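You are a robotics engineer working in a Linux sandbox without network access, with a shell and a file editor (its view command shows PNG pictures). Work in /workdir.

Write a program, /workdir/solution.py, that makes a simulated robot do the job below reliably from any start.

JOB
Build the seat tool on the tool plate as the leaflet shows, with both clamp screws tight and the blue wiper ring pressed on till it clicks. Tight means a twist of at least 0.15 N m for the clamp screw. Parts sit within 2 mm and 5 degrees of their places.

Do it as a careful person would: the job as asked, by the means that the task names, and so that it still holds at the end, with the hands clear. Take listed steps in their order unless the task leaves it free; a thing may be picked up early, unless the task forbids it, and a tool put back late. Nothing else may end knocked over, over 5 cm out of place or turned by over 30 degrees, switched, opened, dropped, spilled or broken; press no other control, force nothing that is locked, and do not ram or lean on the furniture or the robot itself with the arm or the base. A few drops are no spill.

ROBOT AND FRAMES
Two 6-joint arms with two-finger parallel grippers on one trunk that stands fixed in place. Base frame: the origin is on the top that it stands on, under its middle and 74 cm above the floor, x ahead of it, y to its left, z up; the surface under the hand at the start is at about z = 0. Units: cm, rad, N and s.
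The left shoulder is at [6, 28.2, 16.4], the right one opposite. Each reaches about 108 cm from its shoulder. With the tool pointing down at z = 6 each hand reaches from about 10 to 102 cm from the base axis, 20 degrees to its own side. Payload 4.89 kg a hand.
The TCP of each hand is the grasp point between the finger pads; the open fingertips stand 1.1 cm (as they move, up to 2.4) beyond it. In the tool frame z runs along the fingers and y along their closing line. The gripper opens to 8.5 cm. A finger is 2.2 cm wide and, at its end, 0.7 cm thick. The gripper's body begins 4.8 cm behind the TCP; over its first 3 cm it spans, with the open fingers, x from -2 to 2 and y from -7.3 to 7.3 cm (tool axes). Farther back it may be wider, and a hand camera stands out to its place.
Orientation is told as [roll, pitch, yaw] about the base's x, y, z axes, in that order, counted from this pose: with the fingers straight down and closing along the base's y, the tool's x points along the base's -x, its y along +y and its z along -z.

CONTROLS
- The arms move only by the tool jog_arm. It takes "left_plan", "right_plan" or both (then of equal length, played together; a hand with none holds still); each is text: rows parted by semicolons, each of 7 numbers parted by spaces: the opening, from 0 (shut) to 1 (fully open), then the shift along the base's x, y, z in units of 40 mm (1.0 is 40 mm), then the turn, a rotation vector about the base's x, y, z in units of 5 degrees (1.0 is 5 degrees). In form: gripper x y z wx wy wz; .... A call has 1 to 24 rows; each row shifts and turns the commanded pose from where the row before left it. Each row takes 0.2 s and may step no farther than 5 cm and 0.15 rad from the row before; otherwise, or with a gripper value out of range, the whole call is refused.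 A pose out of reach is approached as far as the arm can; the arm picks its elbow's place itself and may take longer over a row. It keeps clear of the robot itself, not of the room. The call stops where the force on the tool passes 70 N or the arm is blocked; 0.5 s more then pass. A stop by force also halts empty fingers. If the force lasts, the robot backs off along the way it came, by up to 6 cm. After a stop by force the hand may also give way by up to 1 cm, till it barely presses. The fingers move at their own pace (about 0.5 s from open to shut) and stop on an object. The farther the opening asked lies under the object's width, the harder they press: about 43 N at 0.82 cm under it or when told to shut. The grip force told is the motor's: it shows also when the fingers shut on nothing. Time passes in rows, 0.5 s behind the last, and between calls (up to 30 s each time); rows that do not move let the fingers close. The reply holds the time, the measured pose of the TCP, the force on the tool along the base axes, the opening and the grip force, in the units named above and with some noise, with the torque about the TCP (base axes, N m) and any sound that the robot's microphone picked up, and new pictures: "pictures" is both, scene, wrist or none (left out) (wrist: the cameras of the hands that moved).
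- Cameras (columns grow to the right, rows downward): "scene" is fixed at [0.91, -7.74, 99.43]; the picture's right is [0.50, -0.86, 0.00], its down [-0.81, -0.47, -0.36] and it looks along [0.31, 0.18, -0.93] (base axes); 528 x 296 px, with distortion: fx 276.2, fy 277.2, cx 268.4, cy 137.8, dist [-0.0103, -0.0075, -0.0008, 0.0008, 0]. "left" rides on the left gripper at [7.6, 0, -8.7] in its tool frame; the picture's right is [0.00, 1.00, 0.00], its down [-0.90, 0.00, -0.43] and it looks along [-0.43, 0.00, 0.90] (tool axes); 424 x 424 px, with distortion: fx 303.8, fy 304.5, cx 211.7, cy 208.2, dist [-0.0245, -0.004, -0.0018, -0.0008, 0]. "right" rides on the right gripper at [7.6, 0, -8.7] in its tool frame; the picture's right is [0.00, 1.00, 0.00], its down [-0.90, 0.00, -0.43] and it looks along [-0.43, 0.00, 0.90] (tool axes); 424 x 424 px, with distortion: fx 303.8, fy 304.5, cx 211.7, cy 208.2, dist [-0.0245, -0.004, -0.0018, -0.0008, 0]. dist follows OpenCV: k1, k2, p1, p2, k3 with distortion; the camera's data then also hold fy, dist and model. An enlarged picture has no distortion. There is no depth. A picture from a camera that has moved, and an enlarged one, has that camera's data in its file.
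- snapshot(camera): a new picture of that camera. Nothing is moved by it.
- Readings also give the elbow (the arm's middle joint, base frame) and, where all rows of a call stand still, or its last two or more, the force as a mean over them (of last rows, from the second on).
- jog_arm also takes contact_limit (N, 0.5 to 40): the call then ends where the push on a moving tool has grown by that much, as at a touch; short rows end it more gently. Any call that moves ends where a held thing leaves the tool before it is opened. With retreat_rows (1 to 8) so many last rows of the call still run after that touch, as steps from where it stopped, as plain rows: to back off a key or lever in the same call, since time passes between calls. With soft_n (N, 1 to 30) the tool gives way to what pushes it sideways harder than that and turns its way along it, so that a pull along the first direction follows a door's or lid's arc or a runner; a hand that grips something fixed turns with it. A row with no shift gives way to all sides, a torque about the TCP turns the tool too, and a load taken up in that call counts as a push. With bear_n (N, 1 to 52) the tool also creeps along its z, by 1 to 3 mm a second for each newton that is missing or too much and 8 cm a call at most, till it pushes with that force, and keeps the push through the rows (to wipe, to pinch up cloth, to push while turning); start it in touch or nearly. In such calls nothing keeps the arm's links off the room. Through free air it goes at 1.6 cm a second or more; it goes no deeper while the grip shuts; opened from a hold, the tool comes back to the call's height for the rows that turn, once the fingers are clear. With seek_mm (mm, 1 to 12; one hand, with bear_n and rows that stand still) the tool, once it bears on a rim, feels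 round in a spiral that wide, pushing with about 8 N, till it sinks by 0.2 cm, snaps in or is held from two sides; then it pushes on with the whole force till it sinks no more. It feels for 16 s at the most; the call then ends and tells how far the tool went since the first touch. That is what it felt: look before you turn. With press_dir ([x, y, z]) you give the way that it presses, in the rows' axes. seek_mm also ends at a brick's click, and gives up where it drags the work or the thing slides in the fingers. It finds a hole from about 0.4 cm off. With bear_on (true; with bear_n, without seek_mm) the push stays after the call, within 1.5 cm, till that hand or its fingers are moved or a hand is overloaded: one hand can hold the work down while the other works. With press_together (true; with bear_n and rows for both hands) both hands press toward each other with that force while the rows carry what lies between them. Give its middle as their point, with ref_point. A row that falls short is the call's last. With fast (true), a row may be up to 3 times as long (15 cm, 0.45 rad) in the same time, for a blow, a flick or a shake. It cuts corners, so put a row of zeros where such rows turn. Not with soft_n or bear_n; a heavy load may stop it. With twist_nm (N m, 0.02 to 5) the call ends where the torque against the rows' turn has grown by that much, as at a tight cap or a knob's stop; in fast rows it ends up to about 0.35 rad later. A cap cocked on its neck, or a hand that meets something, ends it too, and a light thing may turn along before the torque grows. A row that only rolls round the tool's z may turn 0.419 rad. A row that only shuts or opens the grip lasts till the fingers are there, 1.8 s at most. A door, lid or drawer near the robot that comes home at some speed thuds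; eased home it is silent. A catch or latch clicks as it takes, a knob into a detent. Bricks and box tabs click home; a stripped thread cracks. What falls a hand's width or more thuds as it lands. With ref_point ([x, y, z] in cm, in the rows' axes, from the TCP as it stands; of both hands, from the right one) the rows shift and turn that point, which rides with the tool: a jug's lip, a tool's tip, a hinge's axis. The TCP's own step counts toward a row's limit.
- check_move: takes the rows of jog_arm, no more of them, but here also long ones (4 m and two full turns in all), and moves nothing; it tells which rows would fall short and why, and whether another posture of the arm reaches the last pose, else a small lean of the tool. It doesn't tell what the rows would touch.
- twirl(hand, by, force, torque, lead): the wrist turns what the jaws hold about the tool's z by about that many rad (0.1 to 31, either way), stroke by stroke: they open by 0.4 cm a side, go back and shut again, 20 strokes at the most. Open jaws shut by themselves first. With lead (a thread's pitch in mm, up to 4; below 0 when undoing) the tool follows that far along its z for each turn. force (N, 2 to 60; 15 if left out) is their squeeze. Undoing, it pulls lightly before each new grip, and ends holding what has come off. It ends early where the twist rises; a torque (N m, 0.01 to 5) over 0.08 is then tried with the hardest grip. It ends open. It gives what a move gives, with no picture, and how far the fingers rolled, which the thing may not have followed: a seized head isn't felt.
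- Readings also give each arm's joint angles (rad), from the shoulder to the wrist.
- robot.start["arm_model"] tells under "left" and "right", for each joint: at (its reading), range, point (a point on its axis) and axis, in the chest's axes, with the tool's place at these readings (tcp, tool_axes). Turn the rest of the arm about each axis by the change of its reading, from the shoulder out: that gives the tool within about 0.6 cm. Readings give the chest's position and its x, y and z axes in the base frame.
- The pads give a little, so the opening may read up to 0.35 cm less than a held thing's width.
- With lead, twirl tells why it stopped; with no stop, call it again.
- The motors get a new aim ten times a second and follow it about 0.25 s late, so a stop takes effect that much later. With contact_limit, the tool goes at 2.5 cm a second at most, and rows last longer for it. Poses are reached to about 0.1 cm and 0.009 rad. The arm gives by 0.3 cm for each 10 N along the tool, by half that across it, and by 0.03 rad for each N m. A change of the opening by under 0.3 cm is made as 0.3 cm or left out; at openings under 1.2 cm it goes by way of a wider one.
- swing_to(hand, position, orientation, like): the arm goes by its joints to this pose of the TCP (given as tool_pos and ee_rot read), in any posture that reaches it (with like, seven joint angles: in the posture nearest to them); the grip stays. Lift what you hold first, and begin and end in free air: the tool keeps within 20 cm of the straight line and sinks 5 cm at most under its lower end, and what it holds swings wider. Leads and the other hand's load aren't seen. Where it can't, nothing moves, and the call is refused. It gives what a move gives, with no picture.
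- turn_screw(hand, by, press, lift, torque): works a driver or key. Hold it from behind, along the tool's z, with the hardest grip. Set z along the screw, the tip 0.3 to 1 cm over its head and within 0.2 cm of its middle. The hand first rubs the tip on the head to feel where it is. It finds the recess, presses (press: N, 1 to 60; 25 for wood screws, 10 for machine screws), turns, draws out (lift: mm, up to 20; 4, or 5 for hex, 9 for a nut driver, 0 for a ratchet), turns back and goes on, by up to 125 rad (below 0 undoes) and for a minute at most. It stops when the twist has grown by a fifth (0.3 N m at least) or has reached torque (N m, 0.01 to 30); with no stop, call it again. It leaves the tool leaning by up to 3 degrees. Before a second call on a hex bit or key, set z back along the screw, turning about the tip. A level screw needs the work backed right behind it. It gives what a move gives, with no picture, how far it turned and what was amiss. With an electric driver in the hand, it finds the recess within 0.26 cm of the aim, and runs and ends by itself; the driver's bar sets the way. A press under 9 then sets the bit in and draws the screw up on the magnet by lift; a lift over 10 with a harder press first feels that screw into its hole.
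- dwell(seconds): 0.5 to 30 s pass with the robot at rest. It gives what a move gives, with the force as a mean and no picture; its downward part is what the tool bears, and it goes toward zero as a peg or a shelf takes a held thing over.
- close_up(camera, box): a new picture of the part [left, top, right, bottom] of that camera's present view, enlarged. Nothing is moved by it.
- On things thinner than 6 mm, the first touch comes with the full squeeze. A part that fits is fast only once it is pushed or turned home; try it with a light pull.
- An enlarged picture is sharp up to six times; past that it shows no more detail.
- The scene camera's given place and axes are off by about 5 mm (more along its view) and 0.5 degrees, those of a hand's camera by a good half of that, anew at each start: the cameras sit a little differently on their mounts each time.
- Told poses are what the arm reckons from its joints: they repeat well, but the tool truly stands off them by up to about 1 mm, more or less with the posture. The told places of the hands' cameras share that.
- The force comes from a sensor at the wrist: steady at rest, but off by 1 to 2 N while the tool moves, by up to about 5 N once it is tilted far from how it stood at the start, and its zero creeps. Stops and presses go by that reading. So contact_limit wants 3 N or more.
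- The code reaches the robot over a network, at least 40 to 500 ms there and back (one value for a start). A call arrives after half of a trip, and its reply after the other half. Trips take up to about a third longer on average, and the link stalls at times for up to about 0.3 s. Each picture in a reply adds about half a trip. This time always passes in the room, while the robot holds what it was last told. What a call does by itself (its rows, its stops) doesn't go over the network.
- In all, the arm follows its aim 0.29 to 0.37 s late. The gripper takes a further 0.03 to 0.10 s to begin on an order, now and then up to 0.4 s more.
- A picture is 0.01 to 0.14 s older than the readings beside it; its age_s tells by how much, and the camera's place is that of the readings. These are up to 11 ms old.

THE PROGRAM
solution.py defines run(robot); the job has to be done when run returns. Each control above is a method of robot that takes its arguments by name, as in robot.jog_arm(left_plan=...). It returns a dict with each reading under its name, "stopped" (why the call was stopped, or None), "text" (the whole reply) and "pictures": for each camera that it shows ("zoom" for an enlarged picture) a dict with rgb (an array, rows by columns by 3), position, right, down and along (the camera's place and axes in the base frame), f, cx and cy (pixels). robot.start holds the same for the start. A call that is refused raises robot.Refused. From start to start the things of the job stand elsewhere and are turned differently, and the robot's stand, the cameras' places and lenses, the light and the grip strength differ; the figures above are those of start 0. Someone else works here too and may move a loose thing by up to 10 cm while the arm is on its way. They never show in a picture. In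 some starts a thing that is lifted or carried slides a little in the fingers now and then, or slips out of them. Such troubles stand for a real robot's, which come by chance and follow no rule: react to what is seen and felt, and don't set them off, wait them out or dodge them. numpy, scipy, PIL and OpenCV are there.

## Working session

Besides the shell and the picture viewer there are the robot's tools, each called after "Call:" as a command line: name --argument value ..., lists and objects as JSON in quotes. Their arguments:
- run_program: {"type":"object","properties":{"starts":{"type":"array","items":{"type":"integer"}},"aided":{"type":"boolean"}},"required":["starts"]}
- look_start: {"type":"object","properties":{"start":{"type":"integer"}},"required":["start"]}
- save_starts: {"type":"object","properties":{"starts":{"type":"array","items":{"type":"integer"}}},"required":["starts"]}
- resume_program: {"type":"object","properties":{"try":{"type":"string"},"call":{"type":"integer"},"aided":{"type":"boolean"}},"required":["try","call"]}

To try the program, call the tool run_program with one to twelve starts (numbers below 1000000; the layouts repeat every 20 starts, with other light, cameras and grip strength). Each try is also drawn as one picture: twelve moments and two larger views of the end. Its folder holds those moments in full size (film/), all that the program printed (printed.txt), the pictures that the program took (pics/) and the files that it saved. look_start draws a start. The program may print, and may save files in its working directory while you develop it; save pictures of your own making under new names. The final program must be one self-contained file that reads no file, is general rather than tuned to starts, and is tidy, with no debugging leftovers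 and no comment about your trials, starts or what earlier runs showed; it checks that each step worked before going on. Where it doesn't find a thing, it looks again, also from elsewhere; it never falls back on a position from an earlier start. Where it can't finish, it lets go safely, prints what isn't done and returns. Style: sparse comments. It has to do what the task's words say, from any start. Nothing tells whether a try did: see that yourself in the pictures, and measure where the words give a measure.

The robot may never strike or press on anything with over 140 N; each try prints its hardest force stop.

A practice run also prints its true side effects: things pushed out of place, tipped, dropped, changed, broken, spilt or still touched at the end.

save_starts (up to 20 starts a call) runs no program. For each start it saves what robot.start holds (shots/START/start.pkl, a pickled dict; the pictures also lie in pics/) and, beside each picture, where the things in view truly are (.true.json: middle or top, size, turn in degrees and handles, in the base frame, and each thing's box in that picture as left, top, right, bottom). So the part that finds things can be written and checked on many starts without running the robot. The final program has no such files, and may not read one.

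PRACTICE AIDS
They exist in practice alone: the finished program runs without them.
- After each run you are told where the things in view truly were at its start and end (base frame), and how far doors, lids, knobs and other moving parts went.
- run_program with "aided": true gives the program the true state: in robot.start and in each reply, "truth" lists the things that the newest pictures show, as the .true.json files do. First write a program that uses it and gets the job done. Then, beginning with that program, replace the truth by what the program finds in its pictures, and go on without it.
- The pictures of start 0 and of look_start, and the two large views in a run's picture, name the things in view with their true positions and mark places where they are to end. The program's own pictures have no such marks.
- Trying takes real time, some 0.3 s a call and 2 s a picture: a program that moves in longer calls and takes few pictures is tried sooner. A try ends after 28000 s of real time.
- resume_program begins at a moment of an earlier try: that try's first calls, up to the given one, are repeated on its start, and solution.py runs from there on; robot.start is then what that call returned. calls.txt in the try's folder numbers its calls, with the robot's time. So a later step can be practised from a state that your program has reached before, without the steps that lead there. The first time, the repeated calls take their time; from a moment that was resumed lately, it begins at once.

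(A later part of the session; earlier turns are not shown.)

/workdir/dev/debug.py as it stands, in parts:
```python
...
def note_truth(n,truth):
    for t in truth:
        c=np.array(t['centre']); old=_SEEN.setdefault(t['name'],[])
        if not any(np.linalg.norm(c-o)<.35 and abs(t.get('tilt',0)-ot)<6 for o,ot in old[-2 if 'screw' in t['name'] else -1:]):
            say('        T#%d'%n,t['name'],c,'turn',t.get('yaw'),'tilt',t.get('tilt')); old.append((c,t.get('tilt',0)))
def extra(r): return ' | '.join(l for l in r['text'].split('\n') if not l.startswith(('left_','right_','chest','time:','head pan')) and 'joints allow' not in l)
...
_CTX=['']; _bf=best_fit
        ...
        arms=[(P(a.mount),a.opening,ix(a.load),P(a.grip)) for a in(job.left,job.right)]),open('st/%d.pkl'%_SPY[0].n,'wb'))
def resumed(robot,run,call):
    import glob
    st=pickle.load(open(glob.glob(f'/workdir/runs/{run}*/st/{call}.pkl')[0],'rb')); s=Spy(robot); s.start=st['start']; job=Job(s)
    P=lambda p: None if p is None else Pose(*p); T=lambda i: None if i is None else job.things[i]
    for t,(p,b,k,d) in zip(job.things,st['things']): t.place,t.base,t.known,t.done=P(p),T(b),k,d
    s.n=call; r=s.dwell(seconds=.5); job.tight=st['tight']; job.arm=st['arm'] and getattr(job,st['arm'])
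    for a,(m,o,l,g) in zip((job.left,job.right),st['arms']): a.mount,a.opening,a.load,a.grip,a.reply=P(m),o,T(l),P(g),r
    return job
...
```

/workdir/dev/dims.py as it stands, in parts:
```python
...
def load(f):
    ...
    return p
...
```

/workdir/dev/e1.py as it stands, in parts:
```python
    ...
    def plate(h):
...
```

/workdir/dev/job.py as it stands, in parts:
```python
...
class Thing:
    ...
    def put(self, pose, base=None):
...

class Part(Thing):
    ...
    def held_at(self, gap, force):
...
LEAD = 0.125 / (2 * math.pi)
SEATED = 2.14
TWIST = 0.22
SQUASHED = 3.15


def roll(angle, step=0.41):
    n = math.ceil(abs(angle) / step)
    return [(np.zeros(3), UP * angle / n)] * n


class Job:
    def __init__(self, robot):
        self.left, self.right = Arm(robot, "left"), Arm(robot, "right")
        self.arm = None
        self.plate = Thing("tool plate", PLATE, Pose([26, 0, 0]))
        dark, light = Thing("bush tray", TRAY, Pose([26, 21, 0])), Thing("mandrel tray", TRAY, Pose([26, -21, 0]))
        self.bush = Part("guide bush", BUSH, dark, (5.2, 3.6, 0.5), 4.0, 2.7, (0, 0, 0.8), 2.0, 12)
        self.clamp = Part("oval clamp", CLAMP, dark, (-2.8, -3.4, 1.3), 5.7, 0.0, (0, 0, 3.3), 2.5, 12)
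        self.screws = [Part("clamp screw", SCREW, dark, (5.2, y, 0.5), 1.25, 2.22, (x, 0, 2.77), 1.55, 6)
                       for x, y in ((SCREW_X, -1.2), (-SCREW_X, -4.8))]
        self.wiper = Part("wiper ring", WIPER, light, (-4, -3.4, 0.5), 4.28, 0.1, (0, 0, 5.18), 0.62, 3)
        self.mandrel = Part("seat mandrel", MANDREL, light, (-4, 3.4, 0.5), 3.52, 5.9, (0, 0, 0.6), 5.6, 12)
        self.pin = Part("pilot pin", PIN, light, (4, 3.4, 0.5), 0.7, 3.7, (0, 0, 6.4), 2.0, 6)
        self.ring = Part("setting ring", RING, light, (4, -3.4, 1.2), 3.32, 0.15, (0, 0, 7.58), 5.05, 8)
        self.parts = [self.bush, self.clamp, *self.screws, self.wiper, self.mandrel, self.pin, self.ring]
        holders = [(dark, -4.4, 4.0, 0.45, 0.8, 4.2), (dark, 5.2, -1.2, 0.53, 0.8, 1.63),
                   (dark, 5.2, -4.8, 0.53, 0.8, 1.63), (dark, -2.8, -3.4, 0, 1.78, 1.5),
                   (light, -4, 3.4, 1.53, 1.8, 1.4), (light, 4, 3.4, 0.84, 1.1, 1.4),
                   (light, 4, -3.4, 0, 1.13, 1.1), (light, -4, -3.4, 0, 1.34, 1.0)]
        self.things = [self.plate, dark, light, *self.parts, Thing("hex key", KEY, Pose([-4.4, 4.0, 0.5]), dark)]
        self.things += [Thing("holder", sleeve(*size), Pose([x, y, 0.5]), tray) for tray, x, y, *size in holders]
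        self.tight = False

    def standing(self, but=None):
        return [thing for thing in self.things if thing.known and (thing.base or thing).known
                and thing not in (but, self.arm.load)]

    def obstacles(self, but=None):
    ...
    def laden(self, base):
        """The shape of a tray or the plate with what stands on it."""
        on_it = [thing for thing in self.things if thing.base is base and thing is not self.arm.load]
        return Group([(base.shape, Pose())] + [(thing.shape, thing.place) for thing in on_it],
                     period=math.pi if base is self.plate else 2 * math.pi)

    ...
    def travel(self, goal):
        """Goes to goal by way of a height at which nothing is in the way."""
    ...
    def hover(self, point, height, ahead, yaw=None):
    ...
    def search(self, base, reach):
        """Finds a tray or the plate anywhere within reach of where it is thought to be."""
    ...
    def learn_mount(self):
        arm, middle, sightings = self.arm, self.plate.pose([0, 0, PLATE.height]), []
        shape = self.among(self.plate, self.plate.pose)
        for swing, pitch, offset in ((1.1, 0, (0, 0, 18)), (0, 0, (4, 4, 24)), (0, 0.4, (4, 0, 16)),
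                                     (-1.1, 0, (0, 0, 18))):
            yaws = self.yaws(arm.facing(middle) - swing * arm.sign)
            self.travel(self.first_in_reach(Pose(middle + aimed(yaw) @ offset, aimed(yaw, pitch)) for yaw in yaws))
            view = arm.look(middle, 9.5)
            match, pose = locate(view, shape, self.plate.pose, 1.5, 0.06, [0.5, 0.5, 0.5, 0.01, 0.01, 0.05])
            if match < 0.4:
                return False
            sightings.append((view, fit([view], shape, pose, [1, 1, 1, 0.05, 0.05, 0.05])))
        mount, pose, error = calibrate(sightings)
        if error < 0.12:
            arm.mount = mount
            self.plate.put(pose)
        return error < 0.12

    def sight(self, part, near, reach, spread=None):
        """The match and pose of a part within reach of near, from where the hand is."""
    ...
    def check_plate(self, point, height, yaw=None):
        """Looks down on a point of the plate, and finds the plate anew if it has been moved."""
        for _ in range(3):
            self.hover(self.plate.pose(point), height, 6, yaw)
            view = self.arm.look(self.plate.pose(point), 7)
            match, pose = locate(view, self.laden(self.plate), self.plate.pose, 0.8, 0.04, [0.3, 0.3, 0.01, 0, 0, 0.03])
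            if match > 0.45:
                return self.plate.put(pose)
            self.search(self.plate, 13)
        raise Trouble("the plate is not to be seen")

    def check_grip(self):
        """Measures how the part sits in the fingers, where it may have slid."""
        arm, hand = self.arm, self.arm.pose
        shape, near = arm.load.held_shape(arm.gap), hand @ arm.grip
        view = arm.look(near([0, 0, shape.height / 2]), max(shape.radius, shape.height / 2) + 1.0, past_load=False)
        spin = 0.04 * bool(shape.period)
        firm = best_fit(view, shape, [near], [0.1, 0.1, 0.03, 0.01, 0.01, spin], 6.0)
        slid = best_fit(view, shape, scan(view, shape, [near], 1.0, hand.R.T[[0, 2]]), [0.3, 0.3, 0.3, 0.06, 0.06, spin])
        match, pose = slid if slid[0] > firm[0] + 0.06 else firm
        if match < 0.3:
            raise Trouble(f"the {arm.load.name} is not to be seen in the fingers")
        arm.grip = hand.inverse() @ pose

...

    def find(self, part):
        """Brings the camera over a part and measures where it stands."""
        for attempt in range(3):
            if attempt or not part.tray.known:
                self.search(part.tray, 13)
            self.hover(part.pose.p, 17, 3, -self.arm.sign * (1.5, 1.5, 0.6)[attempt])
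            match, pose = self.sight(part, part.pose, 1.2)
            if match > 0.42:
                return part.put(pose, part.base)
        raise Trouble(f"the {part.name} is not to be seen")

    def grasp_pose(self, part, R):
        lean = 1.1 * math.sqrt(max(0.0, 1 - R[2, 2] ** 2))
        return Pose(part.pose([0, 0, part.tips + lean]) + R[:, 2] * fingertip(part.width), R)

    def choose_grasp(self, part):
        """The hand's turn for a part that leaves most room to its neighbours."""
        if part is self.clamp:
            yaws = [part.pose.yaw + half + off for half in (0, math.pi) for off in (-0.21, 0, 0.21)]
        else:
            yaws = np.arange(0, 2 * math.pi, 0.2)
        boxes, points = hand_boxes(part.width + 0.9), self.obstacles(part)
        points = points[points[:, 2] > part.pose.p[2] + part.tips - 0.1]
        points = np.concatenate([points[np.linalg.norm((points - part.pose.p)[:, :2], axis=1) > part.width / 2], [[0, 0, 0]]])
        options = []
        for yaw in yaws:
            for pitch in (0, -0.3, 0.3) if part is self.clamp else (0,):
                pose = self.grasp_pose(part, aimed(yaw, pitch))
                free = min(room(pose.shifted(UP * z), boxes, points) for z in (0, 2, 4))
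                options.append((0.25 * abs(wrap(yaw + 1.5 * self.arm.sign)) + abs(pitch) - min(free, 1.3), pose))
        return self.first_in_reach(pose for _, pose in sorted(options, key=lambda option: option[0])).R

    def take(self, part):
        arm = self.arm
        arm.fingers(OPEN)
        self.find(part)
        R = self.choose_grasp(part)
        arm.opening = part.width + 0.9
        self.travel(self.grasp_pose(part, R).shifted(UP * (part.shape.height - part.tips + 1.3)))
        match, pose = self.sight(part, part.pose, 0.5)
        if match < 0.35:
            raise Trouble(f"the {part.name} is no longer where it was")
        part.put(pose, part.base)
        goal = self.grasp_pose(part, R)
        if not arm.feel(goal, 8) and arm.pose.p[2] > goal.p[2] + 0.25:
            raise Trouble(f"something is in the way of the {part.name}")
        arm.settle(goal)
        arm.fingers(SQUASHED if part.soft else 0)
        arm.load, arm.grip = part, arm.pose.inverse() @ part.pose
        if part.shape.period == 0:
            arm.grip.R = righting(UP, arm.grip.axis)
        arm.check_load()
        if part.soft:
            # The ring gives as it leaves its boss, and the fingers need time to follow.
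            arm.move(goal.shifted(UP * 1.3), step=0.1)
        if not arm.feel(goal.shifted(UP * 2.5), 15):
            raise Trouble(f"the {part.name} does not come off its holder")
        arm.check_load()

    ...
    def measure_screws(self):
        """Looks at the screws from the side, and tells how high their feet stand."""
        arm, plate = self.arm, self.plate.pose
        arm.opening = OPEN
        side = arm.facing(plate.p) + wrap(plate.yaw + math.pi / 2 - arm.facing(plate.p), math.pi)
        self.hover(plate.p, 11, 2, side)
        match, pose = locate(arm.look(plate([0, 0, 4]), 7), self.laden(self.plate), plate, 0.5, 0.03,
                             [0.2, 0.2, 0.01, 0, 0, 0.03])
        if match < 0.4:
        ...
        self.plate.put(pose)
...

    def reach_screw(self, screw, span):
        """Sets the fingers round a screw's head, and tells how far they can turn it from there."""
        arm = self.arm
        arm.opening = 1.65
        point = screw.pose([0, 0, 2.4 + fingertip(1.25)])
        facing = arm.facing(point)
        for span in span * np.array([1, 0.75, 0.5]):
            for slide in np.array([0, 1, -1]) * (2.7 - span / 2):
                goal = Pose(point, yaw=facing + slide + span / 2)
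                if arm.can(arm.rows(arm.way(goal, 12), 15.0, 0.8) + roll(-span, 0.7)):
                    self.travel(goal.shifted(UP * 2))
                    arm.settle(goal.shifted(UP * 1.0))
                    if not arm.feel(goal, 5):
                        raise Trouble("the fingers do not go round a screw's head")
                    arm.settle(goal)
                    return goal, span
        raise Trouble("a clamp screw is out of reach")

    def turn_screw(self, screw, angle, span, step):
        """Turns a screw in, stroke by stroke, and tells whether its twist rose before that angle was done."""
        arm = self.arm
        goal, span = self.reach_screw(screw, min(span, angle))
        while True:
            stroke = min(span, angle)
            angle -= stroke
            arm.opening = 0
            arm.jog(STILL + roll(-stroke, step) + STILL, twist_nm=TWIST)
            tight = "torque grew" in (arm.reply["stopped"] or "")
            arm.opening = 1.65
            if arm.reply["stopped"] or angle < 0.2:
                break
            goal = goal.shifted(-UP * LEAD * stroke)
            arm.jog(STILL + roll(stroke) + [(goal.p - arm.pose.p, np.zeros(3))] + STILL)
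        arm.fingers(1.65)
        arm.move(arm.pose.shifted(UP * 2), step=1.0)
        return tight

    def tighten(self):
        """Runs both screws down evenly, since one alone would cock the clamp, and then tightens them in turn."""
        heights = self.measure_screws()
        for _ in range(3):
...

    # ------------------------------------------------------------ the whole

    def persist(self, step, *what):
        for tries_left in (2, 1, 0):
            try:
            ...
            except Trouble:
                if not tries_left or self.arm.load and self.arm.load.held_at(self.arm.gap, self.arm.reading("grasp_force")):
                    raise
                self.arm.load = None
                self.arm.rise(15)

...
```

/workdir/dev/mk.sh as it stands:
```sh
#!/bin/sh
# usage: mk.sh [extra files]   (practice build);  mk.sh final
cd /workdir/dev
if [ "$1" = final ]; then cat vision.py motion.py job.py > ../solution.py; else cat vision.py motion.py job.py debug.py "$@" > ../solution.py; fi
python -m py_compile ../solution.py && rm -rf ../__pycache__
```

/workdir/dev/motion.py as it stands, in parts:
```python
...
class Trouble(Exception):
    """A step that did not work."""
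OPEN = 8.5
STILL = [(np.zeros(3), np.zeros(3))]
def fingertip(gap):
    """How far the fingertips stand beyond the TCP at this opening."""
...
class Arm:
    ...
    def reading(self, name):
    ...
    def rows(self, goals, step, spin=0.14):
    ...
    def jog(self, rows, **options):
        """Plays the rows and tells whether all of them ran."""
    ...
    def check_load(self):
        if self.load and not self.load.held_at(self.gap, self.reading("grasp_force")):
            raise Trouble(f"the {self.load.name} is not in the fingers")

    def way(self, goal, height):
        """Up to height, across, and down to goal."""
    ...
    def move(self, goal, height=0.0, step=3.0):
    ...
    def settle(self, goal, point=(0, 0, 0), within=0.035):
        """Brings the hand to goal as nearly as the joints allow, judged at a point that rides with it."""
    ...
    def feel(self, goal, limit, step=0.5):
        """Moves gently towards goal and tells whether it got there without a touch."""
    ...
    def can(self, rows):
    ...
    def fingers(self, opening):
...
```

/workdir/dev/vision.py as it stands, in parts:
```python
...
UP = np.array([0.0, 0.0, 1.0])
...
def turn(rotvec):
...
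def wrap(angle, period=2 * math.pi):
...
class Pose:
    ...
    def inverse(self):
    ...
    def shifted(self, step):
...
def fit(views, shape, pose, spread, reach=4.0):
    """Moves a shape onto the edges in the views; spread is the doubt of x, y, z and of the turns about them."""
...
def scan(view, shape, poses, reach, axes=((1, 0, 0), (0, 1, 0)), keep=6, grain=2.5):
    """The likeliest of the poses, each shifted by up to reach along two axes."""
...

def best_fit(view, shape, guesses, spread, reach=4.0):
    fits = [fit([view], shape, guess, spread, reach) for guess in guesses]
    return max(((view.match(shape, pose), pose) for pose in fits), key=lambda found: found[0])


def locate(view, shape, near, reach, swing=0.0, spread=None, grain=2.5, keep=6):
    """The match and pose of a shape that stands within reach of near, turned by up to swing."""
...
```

```bash
cd /workdir/dev; cp job.py job_v1.py; python - <<'E'
j=open('job.py').read()
def rep(a,b,n=1):
    global j
    assert j.count(a)>=1,a
    j=j.replace(a,b)
rep('(-2.8, -3.4, 1.3), 5.7, 0.0,','(-2.8, -3.4, 1.3), 5.7, -0.35,')
rep('''        on_it = [thing for thing in self.things if thing.base is base and thing is not self.arm.load]
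''','''        on_it = [thing for thing in self.things if thing.base is base]
''')
rep('''        return [thing for thing in self.things if thing.known and (thing.base or thing).known
                and thing not in (but, self.arm.load)]
''','''        return [thing for thing in self.things if thing.known and (thing.base or thing).known and thing is not but]
''')
rep('''            match, pose = locate(view, shape, self.plate.pose, 1.5, 0.06, [0.5, 0.5, 0.5, 0.01, 0.01, 0.05])
            if match < 0.4:
''','''            match, pose = best(locate(view, shape, self.plate.pose.shifted(UP * z), 1.5, 0.06,
                                      [0.5, 0.5, 0.5, 0.01, 0.01, 0.05], keep=3) for z in (-0.7, 0, 0.7))
            if match < 0.5:
''')
rep('self.plate.pose, 0.8, 0.04, [0.3, 0.3, 0.01, 0, 0, 0.03])','self.plate.pose, 0.8, 0.04, FLAT)')
rep('''plate, 0.5, 0.03,
                             [0.2, 0.2, 0.01, 0, 0, 0.03])''','plate, 0.5, 0.03, FLAT)')
rep('SQUASHED = 3.15\n','SQUASHED = 3.15\nFLAT = [0.3, 0.3, 0, 0, 0, 0.03]\n')
a=j.index('        spin = 0.04 * bool'); b=j.index('        if match < 0.3:\n            raise Trouble(f"the {arm.load.name} is not to be seen in')
j=j[:a]+'''        spin, (ahead, across, up) = 0.04 * bool(shape.period), hand.R.T
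        firm = best_fit(view, shape, scan(view, shape, [near], 0.16, (ahead, across), 3), [0.1, 0.1, 0.03, 0.01, 0.01, spin])
        poses = [near.shifted(across * y) for y in np.arange(-0.12, 0.13, 0.04)]
        slid = best_fit(view, shape, scan(view, shape, poses, 1.2, (ahead, up), 8), [0.3, 0.3, 0.3, 0.06, 0.06, spin])
        match, pose = slid if slid[0] > firm[0] + 0.06 else firm
'''+j[b:]
a=j.index('    def find(self, part):'); b=j.index('    def grasp_pose')
j=j[:a]+'''    def find(self, part):
        """Brings the camera over a part and measures where it stands."""
        for attempt in range(3):
            if attempt or not part.tray.known:
                self.search(part.tray, 13)
            home = part.tray.pose @ part.home
            self.hover(home.p, 17, 3, -self.arm.sign * (1.5, 1.5, 0.6)[attempt])
            match, pose = self.sight(part, home, 1.2)
            if match > 0.5:
                return part.put(pose, part.tray)
        raise Trouble(f"the {part.name} is not to be seen")

'''+j[b:]
rep('for off in (-0.21, 0, 0.21)]','for off in (-0.3, 0, 0.3)]')
rep("options.append((0.25 * abs(wrap(yaw + 1.5 * self.arm.sign)) + abs(pitch) - min(free, 1.3), pose))",
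    "options.append((0.25 * abs(wrap(yaw + 1.5 * self.arm.sign)) + abs(pitch) - min(2 * free, 0.5 + free, 1.8), pose))")
rep('''        arm.load, arm.grip = part, arm.pose.inverse() @ part.pose
''','''        arm.load, arm.grip = part, arm.pose.inverse() @ part.pose
        arm.grip.p[1] = 0
        part.base, part.known = None, False
''')
a=j.index('    def reach_screw'); b=j.index('    # ------------------------------------------------------------ the whole')
j=j[:a]+'''    def reach_screw(self, screw, span):
        """Sets the fingers round a screw's head, and tells how far they can turn it from there.

        They come down, and make their short strokes, side-on to the bush, which they would else graze."""
        arm = self.arm
        arm.opening = 1.65
        point = screw.pose([0, 0, 2.45 + fingertip(1.25)])
        facing = arm.facing(point)
        side_on = wrap(self.plate.pose.yaw - facing, math.pi)
        side_ons = [side_on, side_on - math.copysign(math.pi, side_on)]
        strokes = [(s, slide * (2.7 - s / 2)) for s in (span, 0.75 * span) for slide in (0, 1, -1) if span > SHORT]
        for span, middle in strokes + [(SHORT, side_on) for side_on in side_ons]:
            side_on = min(side_ons, key=lambda side_on: abs(side_on - middle))
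            goal, back = Pose(point, yaw=facing + side_on), middle + span / 2 - side_on
            if arm.can(arm.rows(arm.way(goal, 12), 15.0, 0.8) + roll(back, 0.7) + roll(-span, 0.7)):
                self.travel(goal.shifted(UP * 2))
                arm.settle(goal.shifted(UP * 1.0))
                if not arm.feel(goal, 6):
                    raise Trouble("the fingers do not go round a screw's head")
                arm.settle(goal)
                return point, back, span
        raise Trouble("a clamp screw is out of reach")

    def turn_screw(self, screw, angle, span, step):
        """Turns a screw in by up to angle, and tells in which stroke its twist rose, if in any."""
        arm = self.arm
        point, back, span = self.reach_screw(screw, min(span, angle))
        lowest, strokes = point[2] + SEATED - screw.place.p[2], math.ceil(angle / span)
        for stroke in range(1, strokes + 1):
            arm.jog(roll(back) + [(point - arm.pose.p, np.zeros(3))] + STILL)
            back, arm.opening = angle / strokes, 0
            arm.jog(STILL + roll(-back, step) + STILL, twist_nm=TWIST)
            stopped = arm.reply["stopped"]
            arm.fingers(1.65)
            if stopped:
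                break
            point[2] = max(lowest, point[2] - LEAD * back)
        arm.move(arm.pose.shifted(UP * 2), step=1.0)
        return stroke if "torque grew" in (stopped or "") else math.inf

    def tighten(self):
        """Runs both screws down evenly, since one alone would cock the clamp, and then tightens them in turn."""
        heights = self.measure_screws()
        for _ in range(3):
            for screw, height in zip(self.screws, heights):
                if height > SEATED + 0.08:
                    self.turn_screw(screw, (height - SEATED - 0.03) / LEAD, 5.4, 0.41)
            heights = self.measure_screws()
            if heights.max() < SEATED + 0.12:
                break
        else:
            raise Trouble("the clamp screws do not run down")
        order = [self.screws[i] for i in np.argsort(-heights)]
        for lap in range(5):
            strokes = [self.turn_screw(screw, 8 * SHORT, SHORT, 0.1) for screw in order]
            if lap and max(strokes) <= 2:
                break
        else:
            raise Trouble("the clamp screws do not come tight")
        if abs(self.measure_screws() - SEATED).max() > 0.15:
            raise Trouble("the clamp screws are not evenly down")
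        self.tight = True

'''+j[b:]
rep('TWIST = 0.22\n','TWIST = 0.22\nSHORT = 1.25\n')
rep('n = math.ceil(abs(angle) / step)','n = max(1, math.ceil(abs(angle) / step))')
rep('''        for tries_left in (2, 1, 0):''','''        for tries_left in range(5, -1, -1):''')
rep('''                if not tries_left or self.arm.load and self.arm.load.held_at(self.arm.gap, self.arm.reading("grasp_force")):
                    raise
                self.arm.load = None
''','''                if not tries_left or self.arm.load:
                    raise
''')
open('job.py','w').write(j)
m=open('motion.py').read()
m=m.replace('''            raise Trouble(f"the {self.load.name} is not in the fingers")''','''            lost, self.load = self.load, None
            raise Trouble(f"the {lost.name} is not in the fingers")''')
open('motion.py','w').write(m)
v=open('vision.py').read()
v=v.replace('''def best_fit(view, shape, guesses, spread, reach=4.0):
    fits = [fit([view], shape, guess, spread, reach) for guess in guesses]
    return max(((view.match(shape, pose), pose) for pose in fits), key=lambda found: found[0])
''','''def best(findings):
    return max(findings, key=lambda finding: finding[0])


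def best_fit(view, shape, guesses, spread, reach=4.0):
    fits = [fit([view], shape, guess, spread, reach) for guess in guesses]
    return best((view.match(shape, pose), pose) for pose in fits)
''')
open('vision.py','w').write(v)
d=open('debug.py').read()
d=d.replace("""        if not any(np.linalg.norm(c-o)<.35 and abs(t.get('tilt',0)-ot)<6 for o,ot in old[-2 if 'screw' in t['name'] else -1:]):""",
"""        yw=t['yaw'] if any(k in t['name'] for k in('key','tray','plate','leaf')) else 0
        if not any(np.linalg.norm(c-o)<.35 and abs(t.get('tilt',0)-ot)<6 and abs(yw-oy)<1.5 for o,ot,oy in old[-2 if 'screw' in t['name'] else -1:]):""").replace("old.append((c,t.get('tilt',0)))","old.append((c,t.get('tilt',0),yw))")
d=d.replace("""def resumed(""","""def decoy(job,part):
    \"\"\"false matches: empty seat before, empty home after\"\"\"
    _CTX.append('decoy')
    if part.done:
        home=part.tray.pose@part.home; job.hover(home.p,17,3); job.sight(part,home,1.2)
    else:
        seat=job.plate.pose@part.seat; job.arm.opening=OPEN; job.hover(seat.p,max(11,seat.p[2]+part.shape.height+4),1); job.sight(part,seat,.3,[0.04,0.04,0.3,0.02,0.02,0.05*bool(part.shape.period)])
    _CTX.pop()
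def resumed(""")
open('debug.py','w').write(d)
E
cat > s2.py <<'E'
_inst=Job.install
def _i(self,part):
    decoy(self,part); _inst(self,part); decoy(self,part)
Job.install=_i
E
./mk.sh s2.py
```

```text
(no output)
```

Call:
run_program --starts '[17,18,19,21,22,26,30,31,32,34,35,20]' --aided true

```text
start 17: the program ran to its end; ended at 811 s after 487 calls; force stops 0; side effects: none; picture: runs/026_start17/film.png
truly, at the start (base frame, cm): tool plate middle [31.4, -4.1, 1.4], turned -169.0 degrees; bronze guide bush middle [32.5, 14.9, 3.0], turned -110.0 degrees; oval clamp middle [28.7, 24.8, 1.8], turned -110.0 degrees; seat mandrel middle [34.3, -18.3, 4.4], turned -90.0 degrees; pilot pin middle [34.3, -26.3, 3.6], turned -90.0 degrees; brass setting ring middle [27.5, -26.3, 1.6], turned -90.0 degrees; clamp screw middle [28.0, 16.6, 2.0], turned -110.0 degrees; clamp screw middle [24.6, 17.8, 2.0], turned -110.0 degrees; blue wiper ring middle [27.5, -18.3, 1.0], turned -90.0 degrees; yellow hex key middle [36.2, 23.8, 6.2], turned -110.0 degrees; seat tool leaflet middle [56.9, 1.9, 13.3], turned -103.0 degrees; bush tray middle [30.9, 21.0, 2.4], turned -110.0 degrees; mandrel tray middle [30.9, -22.3, 1.0], turned -90.0 degrees
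truly, at the end (base frame, cm): tool plate middle [31.4, -4.0, 1.4], turned -168.0 degrees; bronze guide bush middle [31.4, -4.0, 3.3], turned -140.0 degrees; oval clamp middle [31.4, -4.0, 3.8], turned -170.0 degrees; seat mandrel middle [31.4, -4.0, 4.5], turned -91.0 degrees; pilot pin middle [31.4, -4.0, 9.5], turned -92.0 degrees; brass setting ring middle [31.4, -4.0, 8.0], turned -102.0 degrees; clamp screw middle [35.2, -3.3, 3.6], turned 90.0 degrees; clamp screw middle [27.5, -4.8, 3.6], turned 148.0 degrees; blue wiper ring middle [31.4, -4.0, 5.7], turned -146.0 degrees; mandrel tray middle [30.9, -22.3, 1.0], turned -90.0 degrees
END #487 t811 cpu 45

start 18: the program ran to its end; ended at 663 s after 475 calls; force stops 0; side effects: none; picture: runs/026_start18/film.png
truly, at the start (base frame, cm): tool plate middle [29.3, 6.8, 1.4], turned 32.0 degrees; bronze guide bush middle [28.6, 25.8, 3.0], turned -90.0 degrees; oval clamp middle [21.6, 33.8, 1.8], turned -90.0 degrees; seat mandrel middle [28.5, -9.1, 4.4], turned -91.0 degrees; brass setting ring middle [21.6, -17.0, 1.6], turned -91.0 degrees; blue wiper ring middle [21.7, -9.0, 1.0], turned -91.0 degrees; seat tool leaflet middle [54.0, 1.7, 13.3], turned -82.0 degrees; yellow hex key middle [29.0, 35.4, 6.2], turned -90.0 degrees; mandrel tray middle [25.0, -13.0, 1.0], turned -91.0 degrees
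truly, at the end (base frame, cm): tool plate middle [29.3, 6.8, 1.4], turned 32.0 degrees; oval clamp middle [29.4, 6.7, 3.8], turned -148.0 degrees; seat mandrel middle [29.4, 6.7, 4.5], turned -92.0 degrees; brass setting ring middle [29.3, 6.8, 8.0], turned -92.0 degrees; blue wiper ring middle [29.4, 6.8, 5.7], turned -147.0 degrees; mandrel tray middle [25.1, -13.0, 1.0], turned -91.0 degrees; seat tool leaflet middle [54.0, 1.7, 13.3], turned -82.0 degrees
END #475 t663 cpu 44

start 19: the program ran to its end; ended at 672 s after 478 calls; force stops 0; side effects: none; picture: runs/026_start19/film.png
truly, at the start (base frame, cm): tool plate middle [31.9, 10.6, 1.4], turned -18.0 degrees; bronze guide bush middle [33.6, 25.8, 3.0], turned -90.0 degrees; oval clamp middle [26.6, 33.8, 1.8], turned -90.0 degrees; seat mandrel middle [33.8, -7.7, 4.4], turned -100.0 degrees; pilot pin middle [32.4, -15.6, 3.6], turned -100.0 degrees; brass setting ring middle [25.7, -14.4, 1.6], turned -100.0 degrees; clamp screw middle [28.8, 25.8, 2.0], turned -90.0 degrees; clamp screw middle [25.2, 25.8, 2.0], turned -90.0 degrees; blue wiper ring middle [27.1, -6.5, 1.0], turned -100.0 degrees; yellow hex key middle [34.0, 35.4, 6.2], turned -90.0 degrees; seat tool leaflet middle [59.0, 12.1, 13.3], turned -96.0 degrees; mandrel tray middle [29.8, -11.1, 1.0], turned -100.0 degrees; bush tray middle [30.0, 31.0, 2.4], turned -90.0 degrees
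truly, at the end (base frame, cm): tool plate middle [32.0, 10.5, 1.4], turned -17.0 degrees; bronze guide bush middle [32.0, 10.5, 3.3], turned -57.0 degrees; oval clamp middle [32.0, 10.5, 3.8], turned 161.0 degrees; seat mandrel middle [32.0, 10.5, 4.5], turned -100.0 degrees; pilot pin middle [32.0, 10.5, 9.5], turned -97.0 degrees; brass setting ring middle [32.0, 10.5, 8.0], turned -101.0 degrees; clamp screw middle [35.7, 9.4, 3.6], turned -100.0 degrees; clamp screw middle [28.3, 11.7, 3.6], turned 95.0 degrees; blue wiper ring middle [32.0, 10.5, 5.7], turned -142.0 degrees; mandrel tray middle [29.8, -11.1, 1.0], turned -100.0 degrees
END #478 t672 cpu 44

start 21: the program ran to its end; ended at 665 s after 488 calls; force stops 0; side effects: none; picture: runs/026_start21/film.png
truly, at the start (base frame, cm): tool plate middle [17.5, 8.2, 1.4], turned 169.0 degrees; bronze guide bush middle [28.3, 22.8, 3.0], turned -87.0 degrees; oval clamp middle [20.9, 30.4, 1.8], turned -87.0 degrees; seat mandrel middle [27.8, -10.5, 4.4], turned -78.0 degrees; pilot pin middle [29.5, -18.3, 3.6], turned -78.0 degrees; brass setting ring middle [22.8, -19.7, 1.6], turned -78.0 degrees; clamp screw middle [23.5, 22.6, 2.0], turned -87.0 degrees; clamp screw middle [19.9, 22.4, 2.0], turned -87.0 degrees; blue wiper ring middle [21.2, -11.9, 1.0], turned -78.0 degrees; seat tool leaflet middle [51.8, -5.8, 13.3], turned -79.0 degrees; mandrel tray middle [25.3, -15.1, 1.0], turned -78.0 degrees
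truly, at the end (base frame, cm): tool plate middle [17.5, 8.0, 1.4], turned 170.0 degrees; bronze guide bush middle [17.5, 8.0, 3.3], turned -49.0 degrees; oval clamp middle [17.5, 8.0, 3.8], turned -12.0 degrees; seat mandrel middle [17.5, 8.0, 4.5], turned -79.0 degrees; pilot pin middle [17.5, 8.0, 9.5], turned -79.0 degrees; brass setting ring middle [17.6, 8.0, 8.0], turned -78.0 degrees; clamp screw middle [21.3, 7.3, 3.6], turned 45.0 degrees; clamp screw middle [13.7, 8.7, 3.6], turned -45.0 degrees; blue wiper ring middle [17.5, 8.0, 5.7], turned -147.0 degrees; mandrel tray middle [25.3, -15.2, 1.0], turned -78.0 degrees; seat tool leaflet middle [51.8, -5.8, 13.3], turned -79.0 degrees
END #488 t665 cpu 45

start 22: the program ran to its end; ended at 820 s after 484 calls; force stops 0; side effects: none; picture: runs/026_start22/film.png
truly, at the start (base frame, cm): tool plate middle [29.6, -3.7, 1.4], turned -10.0 degrees; bronze guide bush middle [33.5, 10.9, 3.0], turned -88.0 degrees; oval clamp middle [26.3, 18.7, 1.8], turned -88.0 degrees; seat mandrel middle [33.3, -21.9, 4.4], turned -90.0 degrees; pilot pin middle [33.3, -29.9, 3.6], turned -90.0 degrees; brass setting ring middle [26.5, -29.9, 1.6], turned -90.0 degrees; clamp screw middle [28.7, 10.8, 2.0], turned -88.0 degrees; clamp screw middle [25.1, 10.7, 2.0], turned -88.0 degrees; blue wiper ring middle [26.5, -21.9, 1.0], turned -90.0 degrees; seat tool leaflet middle [58.6, -4.1, 13.3], turned -78.0 degrees; yellow hex key middle [33.6, 20.5, 6.2], turned -88.0 degrees; mandrel tray middle [29.9, -25.9, 1.0], turned -90.0 degrees; bush tray middle [29.8, 16.0, 2.4], turned -88.0 degrees
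truly, at the end (base frame, cm): tool plate middle [29.6, -3.5, 1.4], turned -8.0 degrees; bronze guide bush middle [29.6, -3.5, 3.3], turned -48.0 degrees; oval clamp middle [29.6, -3.5, 3.8], turned 170.0 degrees; seat mandrel middle [29.6, -3.5, 4.5], turned -92.0 degrees; pilot pin middle [29.6, -3.5, 9.5], turned -92.0 degrees; brass setting ring middle [29.6, -3.5, 8.0], turned -92.0 degrees; clamp screw middle [33.5, -4.1, 3.6], turned -143.0 degrees; clamp screw middle [25.7, -3.0, 3.6], turned 162.0 degrees; blue wiper ring middle [29.6, -3.5, 5.7], turned -148.0 degrees; mandrel tray middle [29.9, -25.9, 1.0], turned -90.0 degrees
END #484 t819 cpu 45

start 26: the program ran to its end; ended at 737 s after 500 calls; force stops 0; side effects: none; picture: runs/026_start26/film.png
truly, at the start (base frame, cm): tool plate middle [27.2, 3.1, 1.4], turned -34.0 degrees; bronze guide bush middle [33.1, 25.1, 3.0], turned -83.0 degrees; oval clamp middle [25.2, 32.1, 1.8], turned -83.0 degrees; seat mandrel middle [33.7, -13.9, 4.4], turned -90.0 degrees; pilot pin middle [33.8, -21.9, 3.6], turned -90.0 degrees; brass setting ring middle [27.0, -22.0, 1.6], turned -90.0 degrees; blue wiper ring middle [26.9, -14.0, 1.0], turned -90.0 degrees; seat tool leaflet middle [54.0, 6.5, 13.3], turned -100.0 degrees; yellow hex key middle [32.3, 34.6, 6.2], turned -83.0 degrees; mandrel tray middle [30.3, -18.0, 1.0], turned -90.0 degrees
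truly, at the end (base frame, cm): tool plate middle [27.2, 3.1, 1.4], turned -33.0 degrees; oval clamp middle [27.2, 3.1, 3.8], turned -35.0 degrees; seat mandrel middle [27.2, 3.1, 4.5], turned -91.0 degrees; pilot pin middle [27.2, 3.1, 9.5], turned -99.0 degrees; brass setting ring middle [27.3, 3.1, 8.0], turned -91.0 degrees; clamp screw middle [30.5, 1.0, 3.6], turned 14.0 degrees; clamp screw middle [23.9, 5.3, 3.6], turned -45.0 degrees; blue wiper ring middle [27.2, 3.1, 5.7], turned -150.0 degrees; mandrel tray middle [30.3, -18.0, 1.0], turned -90.0 degrees; seat tool leaflet middle [54.0, 6.5, 13.3], turned -100.0 degrees
END #500 t737 cpu 44

start 30: the program ran to its end; ended at 781 s after 487 calls; force stops 0; side effects: none; picture: runs/026_start30/film.png
truly, at the start (base frame, cm): tool plate middle [26.2, 0.1, 1.4], turned 44.0 degrees; bronze guide bush middle [28.1, 16.3, 3.0], turned -88.0 degrees; oval clamp middle [20.8, 24.0, 1.8], turned -88.0 degrees; seat mandrel middle [30.2, -17.0, 4.4], turned -93.0 degrees; pilot pin middle [29.8, -25.0, 3.6], turned -93.0 degrees; brass setting ring middle [23.0, -24.6, 1.6], turned -93.0 degrees; blue wiper ring middle [23.4, -16.6, 1.0], turned -93.0 degrees; seat tool leaflet middle [48.7, -8.8, 13.3], turned -85.0 degrees; yellow hex key middle [28.2, 25.9, 6.2], turned -88.0 degrees; mandrel tray middle [26.6, -20.8, 1.0], turned -93.0 degrees; bush tray middle [24.3, 21.4, 2.4], turned -88.0 degrees
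truly, at the end (base frame, cm): tool plate middle [26.2, 0.0, 1.4], turned 45.0 degrees; oval clamp middle [26.2, 0.0, 3.8], turned -137.0 degrees; seat mandrel middle [26.2, 0.0, 4.5], turned -94.0 degrees; pilot pin middle [26.2, 0.0, 9.5], turned -95.0 degrees; brass setting ring middle [26.2, 0.1, 8.0], turned -94.0 degrees; clamp screw middle [29.0, 2.8, 3.6], turned -72.0 degrees; clamp screw middle [23.5, -2.8, 3.6], turned 172.0 degrees; blue wiper ring middle [26.2, 0.0, 5.7], turned -139.0 degrees; mandrel tray middle [26.6, -20.8, 1.0], turned -93.0 degrees; seat tool leaflet middle [48.7, -8.8, 13.3], turned -85.0 degrees
END #487 t781 cpu 43

start 31: the program ran to its end; ended at 765 s after 499 calls; force stops 0; side effects: none; picture: runs/026_start31/film.png
truly, at the start (base frame, cm): tool plate middle [26.0, 3.9, 1.4], turned -7.0 degrees; bronze guide bush middle [32.6, 24.6, 3.0], turned -120.0 degrees; oval clamp middle [30.5, 35.0, 1.8], turned -120.0 degrees; seat mandrel middle [33.7, -11.7, 4.4], turned -101.0 degrees; pilot pin middle [32.2, -19.6, 3.6], turned -101.0 degrees; brass setting ring middle [25.5, -18.3, 1.6], turned -101.0 degrees; blue wiper ring middle [27.0, -10.5, 1.0], turned -101.0 degrees; seat tool leaflet middle [58.5, -1.0, 13.3], turned -97.0 degrees; yellow hex key middle [37.7, 32.7, 6.2], turned -120.0 degrees; mandrel tray middle [29.6, -15.0, 1.0], turned -101.0 degrees; bush tray middle [32.1, 30.9, 2.4], turned -120.0 degrees
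truly, at the end (base frame, cm): tool plate middle [26.1, 3.8, 1.4], turned -7.0 degrees; oval clamp middle [26.1, 3.9, 3.8], turned 172.0 degrees; seat mandrel middle [26.1, 3.9, 4.5], turned -101.0 degrees; brass setting ring middle [26.1, 3.8, 8.0], turned -101.0 degrees; blue wiper ring middle [26.1, 3.9, 5.7], turned -153.0 degrees; mandrel tray middle [29.6, -15.1, 1.0], turned -100.0 degrees; seat tool leaflet middle [58.5, -1.0, 13.3], turned -97.0 degrees
END #499 t765 cpu 46

start 32: the program ran to its end; ended at 764 s after 490 calls; force stops 0; side effects: none; picture: runs/026_start32/film.png
truly, at the start (base frame, cm): tool plate middle [27.8, -6.1, 1.4], turned 77.0 degrees; bronze guide bush middle [33.5, 11.5, 3.0], turned -86.0 degrees; oval clamp middle [25.9, 18.9, 1.8], turned -86.0 degrees; seat mandrel middle [34.1, -22.3, 4.4], turned -90.0 degrees; pilot pin middle [34.1, -30.3, 3.6], turned -90.0 degrees; brass setting ring middle [27.3, -30.2, 1.6], turned -90.0 degrees; clamp screw middle [28.8, 11.1, 2.0], turned -86.0 degrees; clamp screw middle [25.2, 10.8, 2.0], turned -86.0 degrees; blue wiper ring middle [27.3, -22.2, 1.0], turned -90.0 degrees; seat tool leaflet middle [54.2, -3.2, 13.3], turned -80.0 degrees; yellow hex key middle [33.2, 21.1, 6.2], turned -86.0 degrees; bush tray middle [29.5, 16.4, 2.4], turned -86.0 degrees; mandrel tray middle [30.7, -26.3, 1.0], turned -90.0 degrees
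truly, at the end (base frame, cm): tool plate middle [27.8, -6.1, 1.4], turned 77.0 degrees; bronze guide bush middle [27.8, -6.1, 3.3], turned -49.0 degrees; oval clamp middle [27.8, -6.1, 3.8], turned -104.0 degrees; seat mandrel middle [34.1, -22.3, 4.4], turned -90.0 degrees; pilot pin middle [34.1, -30.3, 3.6], turned -90.0 degrees; brass setting ring middle [27.3, -30.2, 1.6], turned -90.0 degrees; clamp screw middle [28.7, -2.3, 3.6], turned -44.0 degrees; clamp screw middle [27.0, -9.9, 3.6], turned -143.0 degrees; blue wiper ring middle [28.8, -6.1, 5.8], turned -117.0 degrees; mandrel tray middle [30.7, -26.3, 1.0], turned -90.0 degrees; seat tool leaflet middle [54.2, -3.2, 13.3], turned -80.0 degrees; bush tray middle [29.5, 16.4, 2.4], turned -86.0 degrees
  !! #390 press_wiper the wiper ring has not clicked
  !! #410 find the wiper ring is not to be seen
  !! #430 find the wiper ring is not to be seen
  !! #450 find the wiper ring is not to be seen
  !! #470 find the wiper ring is not to be seen
  !! #490 find the wiper ring is not to be seen
Not done: the wiper ring is not to be seen
END #490 t764 cpu 83

start 34: the program ran to its end; ended at 799 s after 473 calls; force stops 0; side effects: none; picture: runs/026_start34/film.png
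truly, at the start (base frame, cm): tool plate middle [33.9, -10.5, 1.4], turned 177.0 degrees; bronze guide bush middle [33.6, 5.8, 3.0], turned -90.0 degrees; oval clamp middle [26.6, 13.8, 1.8], turned -90.0 degrees; seat mandrel middle [33.4, -26.4, 4.4], turned -80.0 degrees; pilot pin middle [34.7, -34.3, 3.6], turned -80.0 degrees; brass setting ring middle [28.0, -35.5, 1.6], turned -80.0 degrees; blue wiper ring middle [26.7, -27.6, 1.0], turned -80.0 degrees; seat tool leaflet middle [56.7, -4.1, 13.3], turned -92.0 degrees; yellow hex key middle [34.0, 15.4, 6.2], turned -90.0 degrees; mandrel tray middle [30.7, -31.0, 1.0], turned -80.0 degrees; bush tray middle [30.0, 11.0, 2.4], turned -90.0 degrees
truly, at the end (base frame, cm): tool plate middle [33.8, -10.4, 1.4], turned 177.0 degrees; oval clamp middle [33.9, -10.4, 3.8], turned 176.0 degrees; seat mandrel middle [33.9, -10.5, 4.5], turned -81.0 degrees; pilot pin middle [33.9, -10.4, 9.5], turned -80.0 degrees; brass setting ring middle [33.9, -10.4, 8.0], turned -81.0 degrees; clamp screw middle [37.7, -10.7, 3.6], turned -142.0 degrees; clamp screw middle [30.0, -10.2, 3.6], turned 150.0 degrees; blue wiper ring middle [33.9, -10.5, 5.7], turned -152.0 degrees; mandrel tray middle [30.7, -30.9, 1.0], turned -80.0 degrees
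END #473 t798 cpu 45

start 35: the program ran to its end; ended at 718 s after 475 calls; force stops 0; side effects: none; picture: runs/026_start35/film.png
truly, at the start (base frame, cm): tool plate middle [23.7, 0.7, 1.4], turned 148.0 degrees; bronze guide bush middle [23.6, 15.8, 3.0], turned -90.0 degrees; oval clamp middle [16.6, 23.8, 1.8], turned -90.0 degrees; seat mandrel middle [23.0, -18.0, 4.4], turned -92.0 degrees; pilot pin middle [22.6, -26.0, 3.6], turned -92.0 degrees; brass setting ring middle [15.9, -25.7, 1.6], turned -92.0 degrees; blue wiper ring middle [16.2, -17.7, 1.0], turned -92.0 degrees; seat tool leaflet middle [49.2, -0.5, 13.3], turned -95.0 degrees; yellow hex key middle [24.0, 25.4, 6.2], turned -90.0 degrees; mandrel tray middle [19.4, -21.8, 1.0], turned -92.0 degrees; bush tray middle [20.0, 21.0, 2.4], turned -90.0 degrees
truly, at the end (base frame, cm): tool plate middle [23.7, 0.6, 1.4], turned 148.0 degrees; oval clamp middle [23.7, 0.6, 3.8], turned -32.0 degrees; seat mandrel middle [23.7, 0.6, 4.5], turned -93.0 degrees; pilot pin middle [23.7, 0.6, 9.5], turned -93.0 degrees; brass setting ring middle [23.8, 0.7, 8.0], turned -94.0 degrees; clamp screw middle [27.0, -1.4, 3.6], turned -9.0 degrees; clamp screw middle [20.4, 2.7, 3.6], turned -35.0 degrees; blue wiper ring middle [23.7, 0.6, 5.7], turned -151.0 degrees; mandrel tray middle [19.4, -21.9, 1.0], turned -92.0 degrees
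END #475 t718 cpu 44

start 20: the program ran to its end; ended at 710 s after 465 calls; force stops 0; side effects: none; picture: runs/026_start20/film.png
truly, at the start (base frame, cm): tool plate middle [21.0, 3.4, 1.4], turned 64.0 degrees; bronze guide bush middle [28.1, 20.6, 3.0], turned -89.0 degrees; oval clamp middle [21.0, 28.5, 1.8], turned -89.0 degrees; seat mandrel middle [28.7, -14.3, 4.4], turned -95.0 degrees; pilot pin middle [28.1, -22.3, 3.6], turned -95.0 degrees; blue wiper ring middle [22.0, -13.7, 1.0], turned -95.0 degrees; seat tool leaflet middle [49.6, -5.7, 13.3], turned -95.0 degrees; yellow hex key middle [28.3, 30.2, 6.2], turned -89.0 degrees; mandrel tray middle [25.0, -18.0, 1.0], turned -95.0 degrees; bush tray middle [24.4, 25.8, 2.4], turned -89.0 degrees
truly, at the end (base frame, cm): tool plate middle [21.1, 3.3, 1.4], turned 65.0 degrees; oval clamp middle [21.1, 3.3, 3.8], turned -115.0 degrees; clamp screw middle [22.8, 6.8, 3.6], turned -98.0 degrees; mandrel tray middle [25.0, -18.0, 1.0], turned -95.0 degrees; seat tool leaflet middle [49.6, -5.7, 13.3], turned -95.0 degrees
END #465 t710 cpu 45
```

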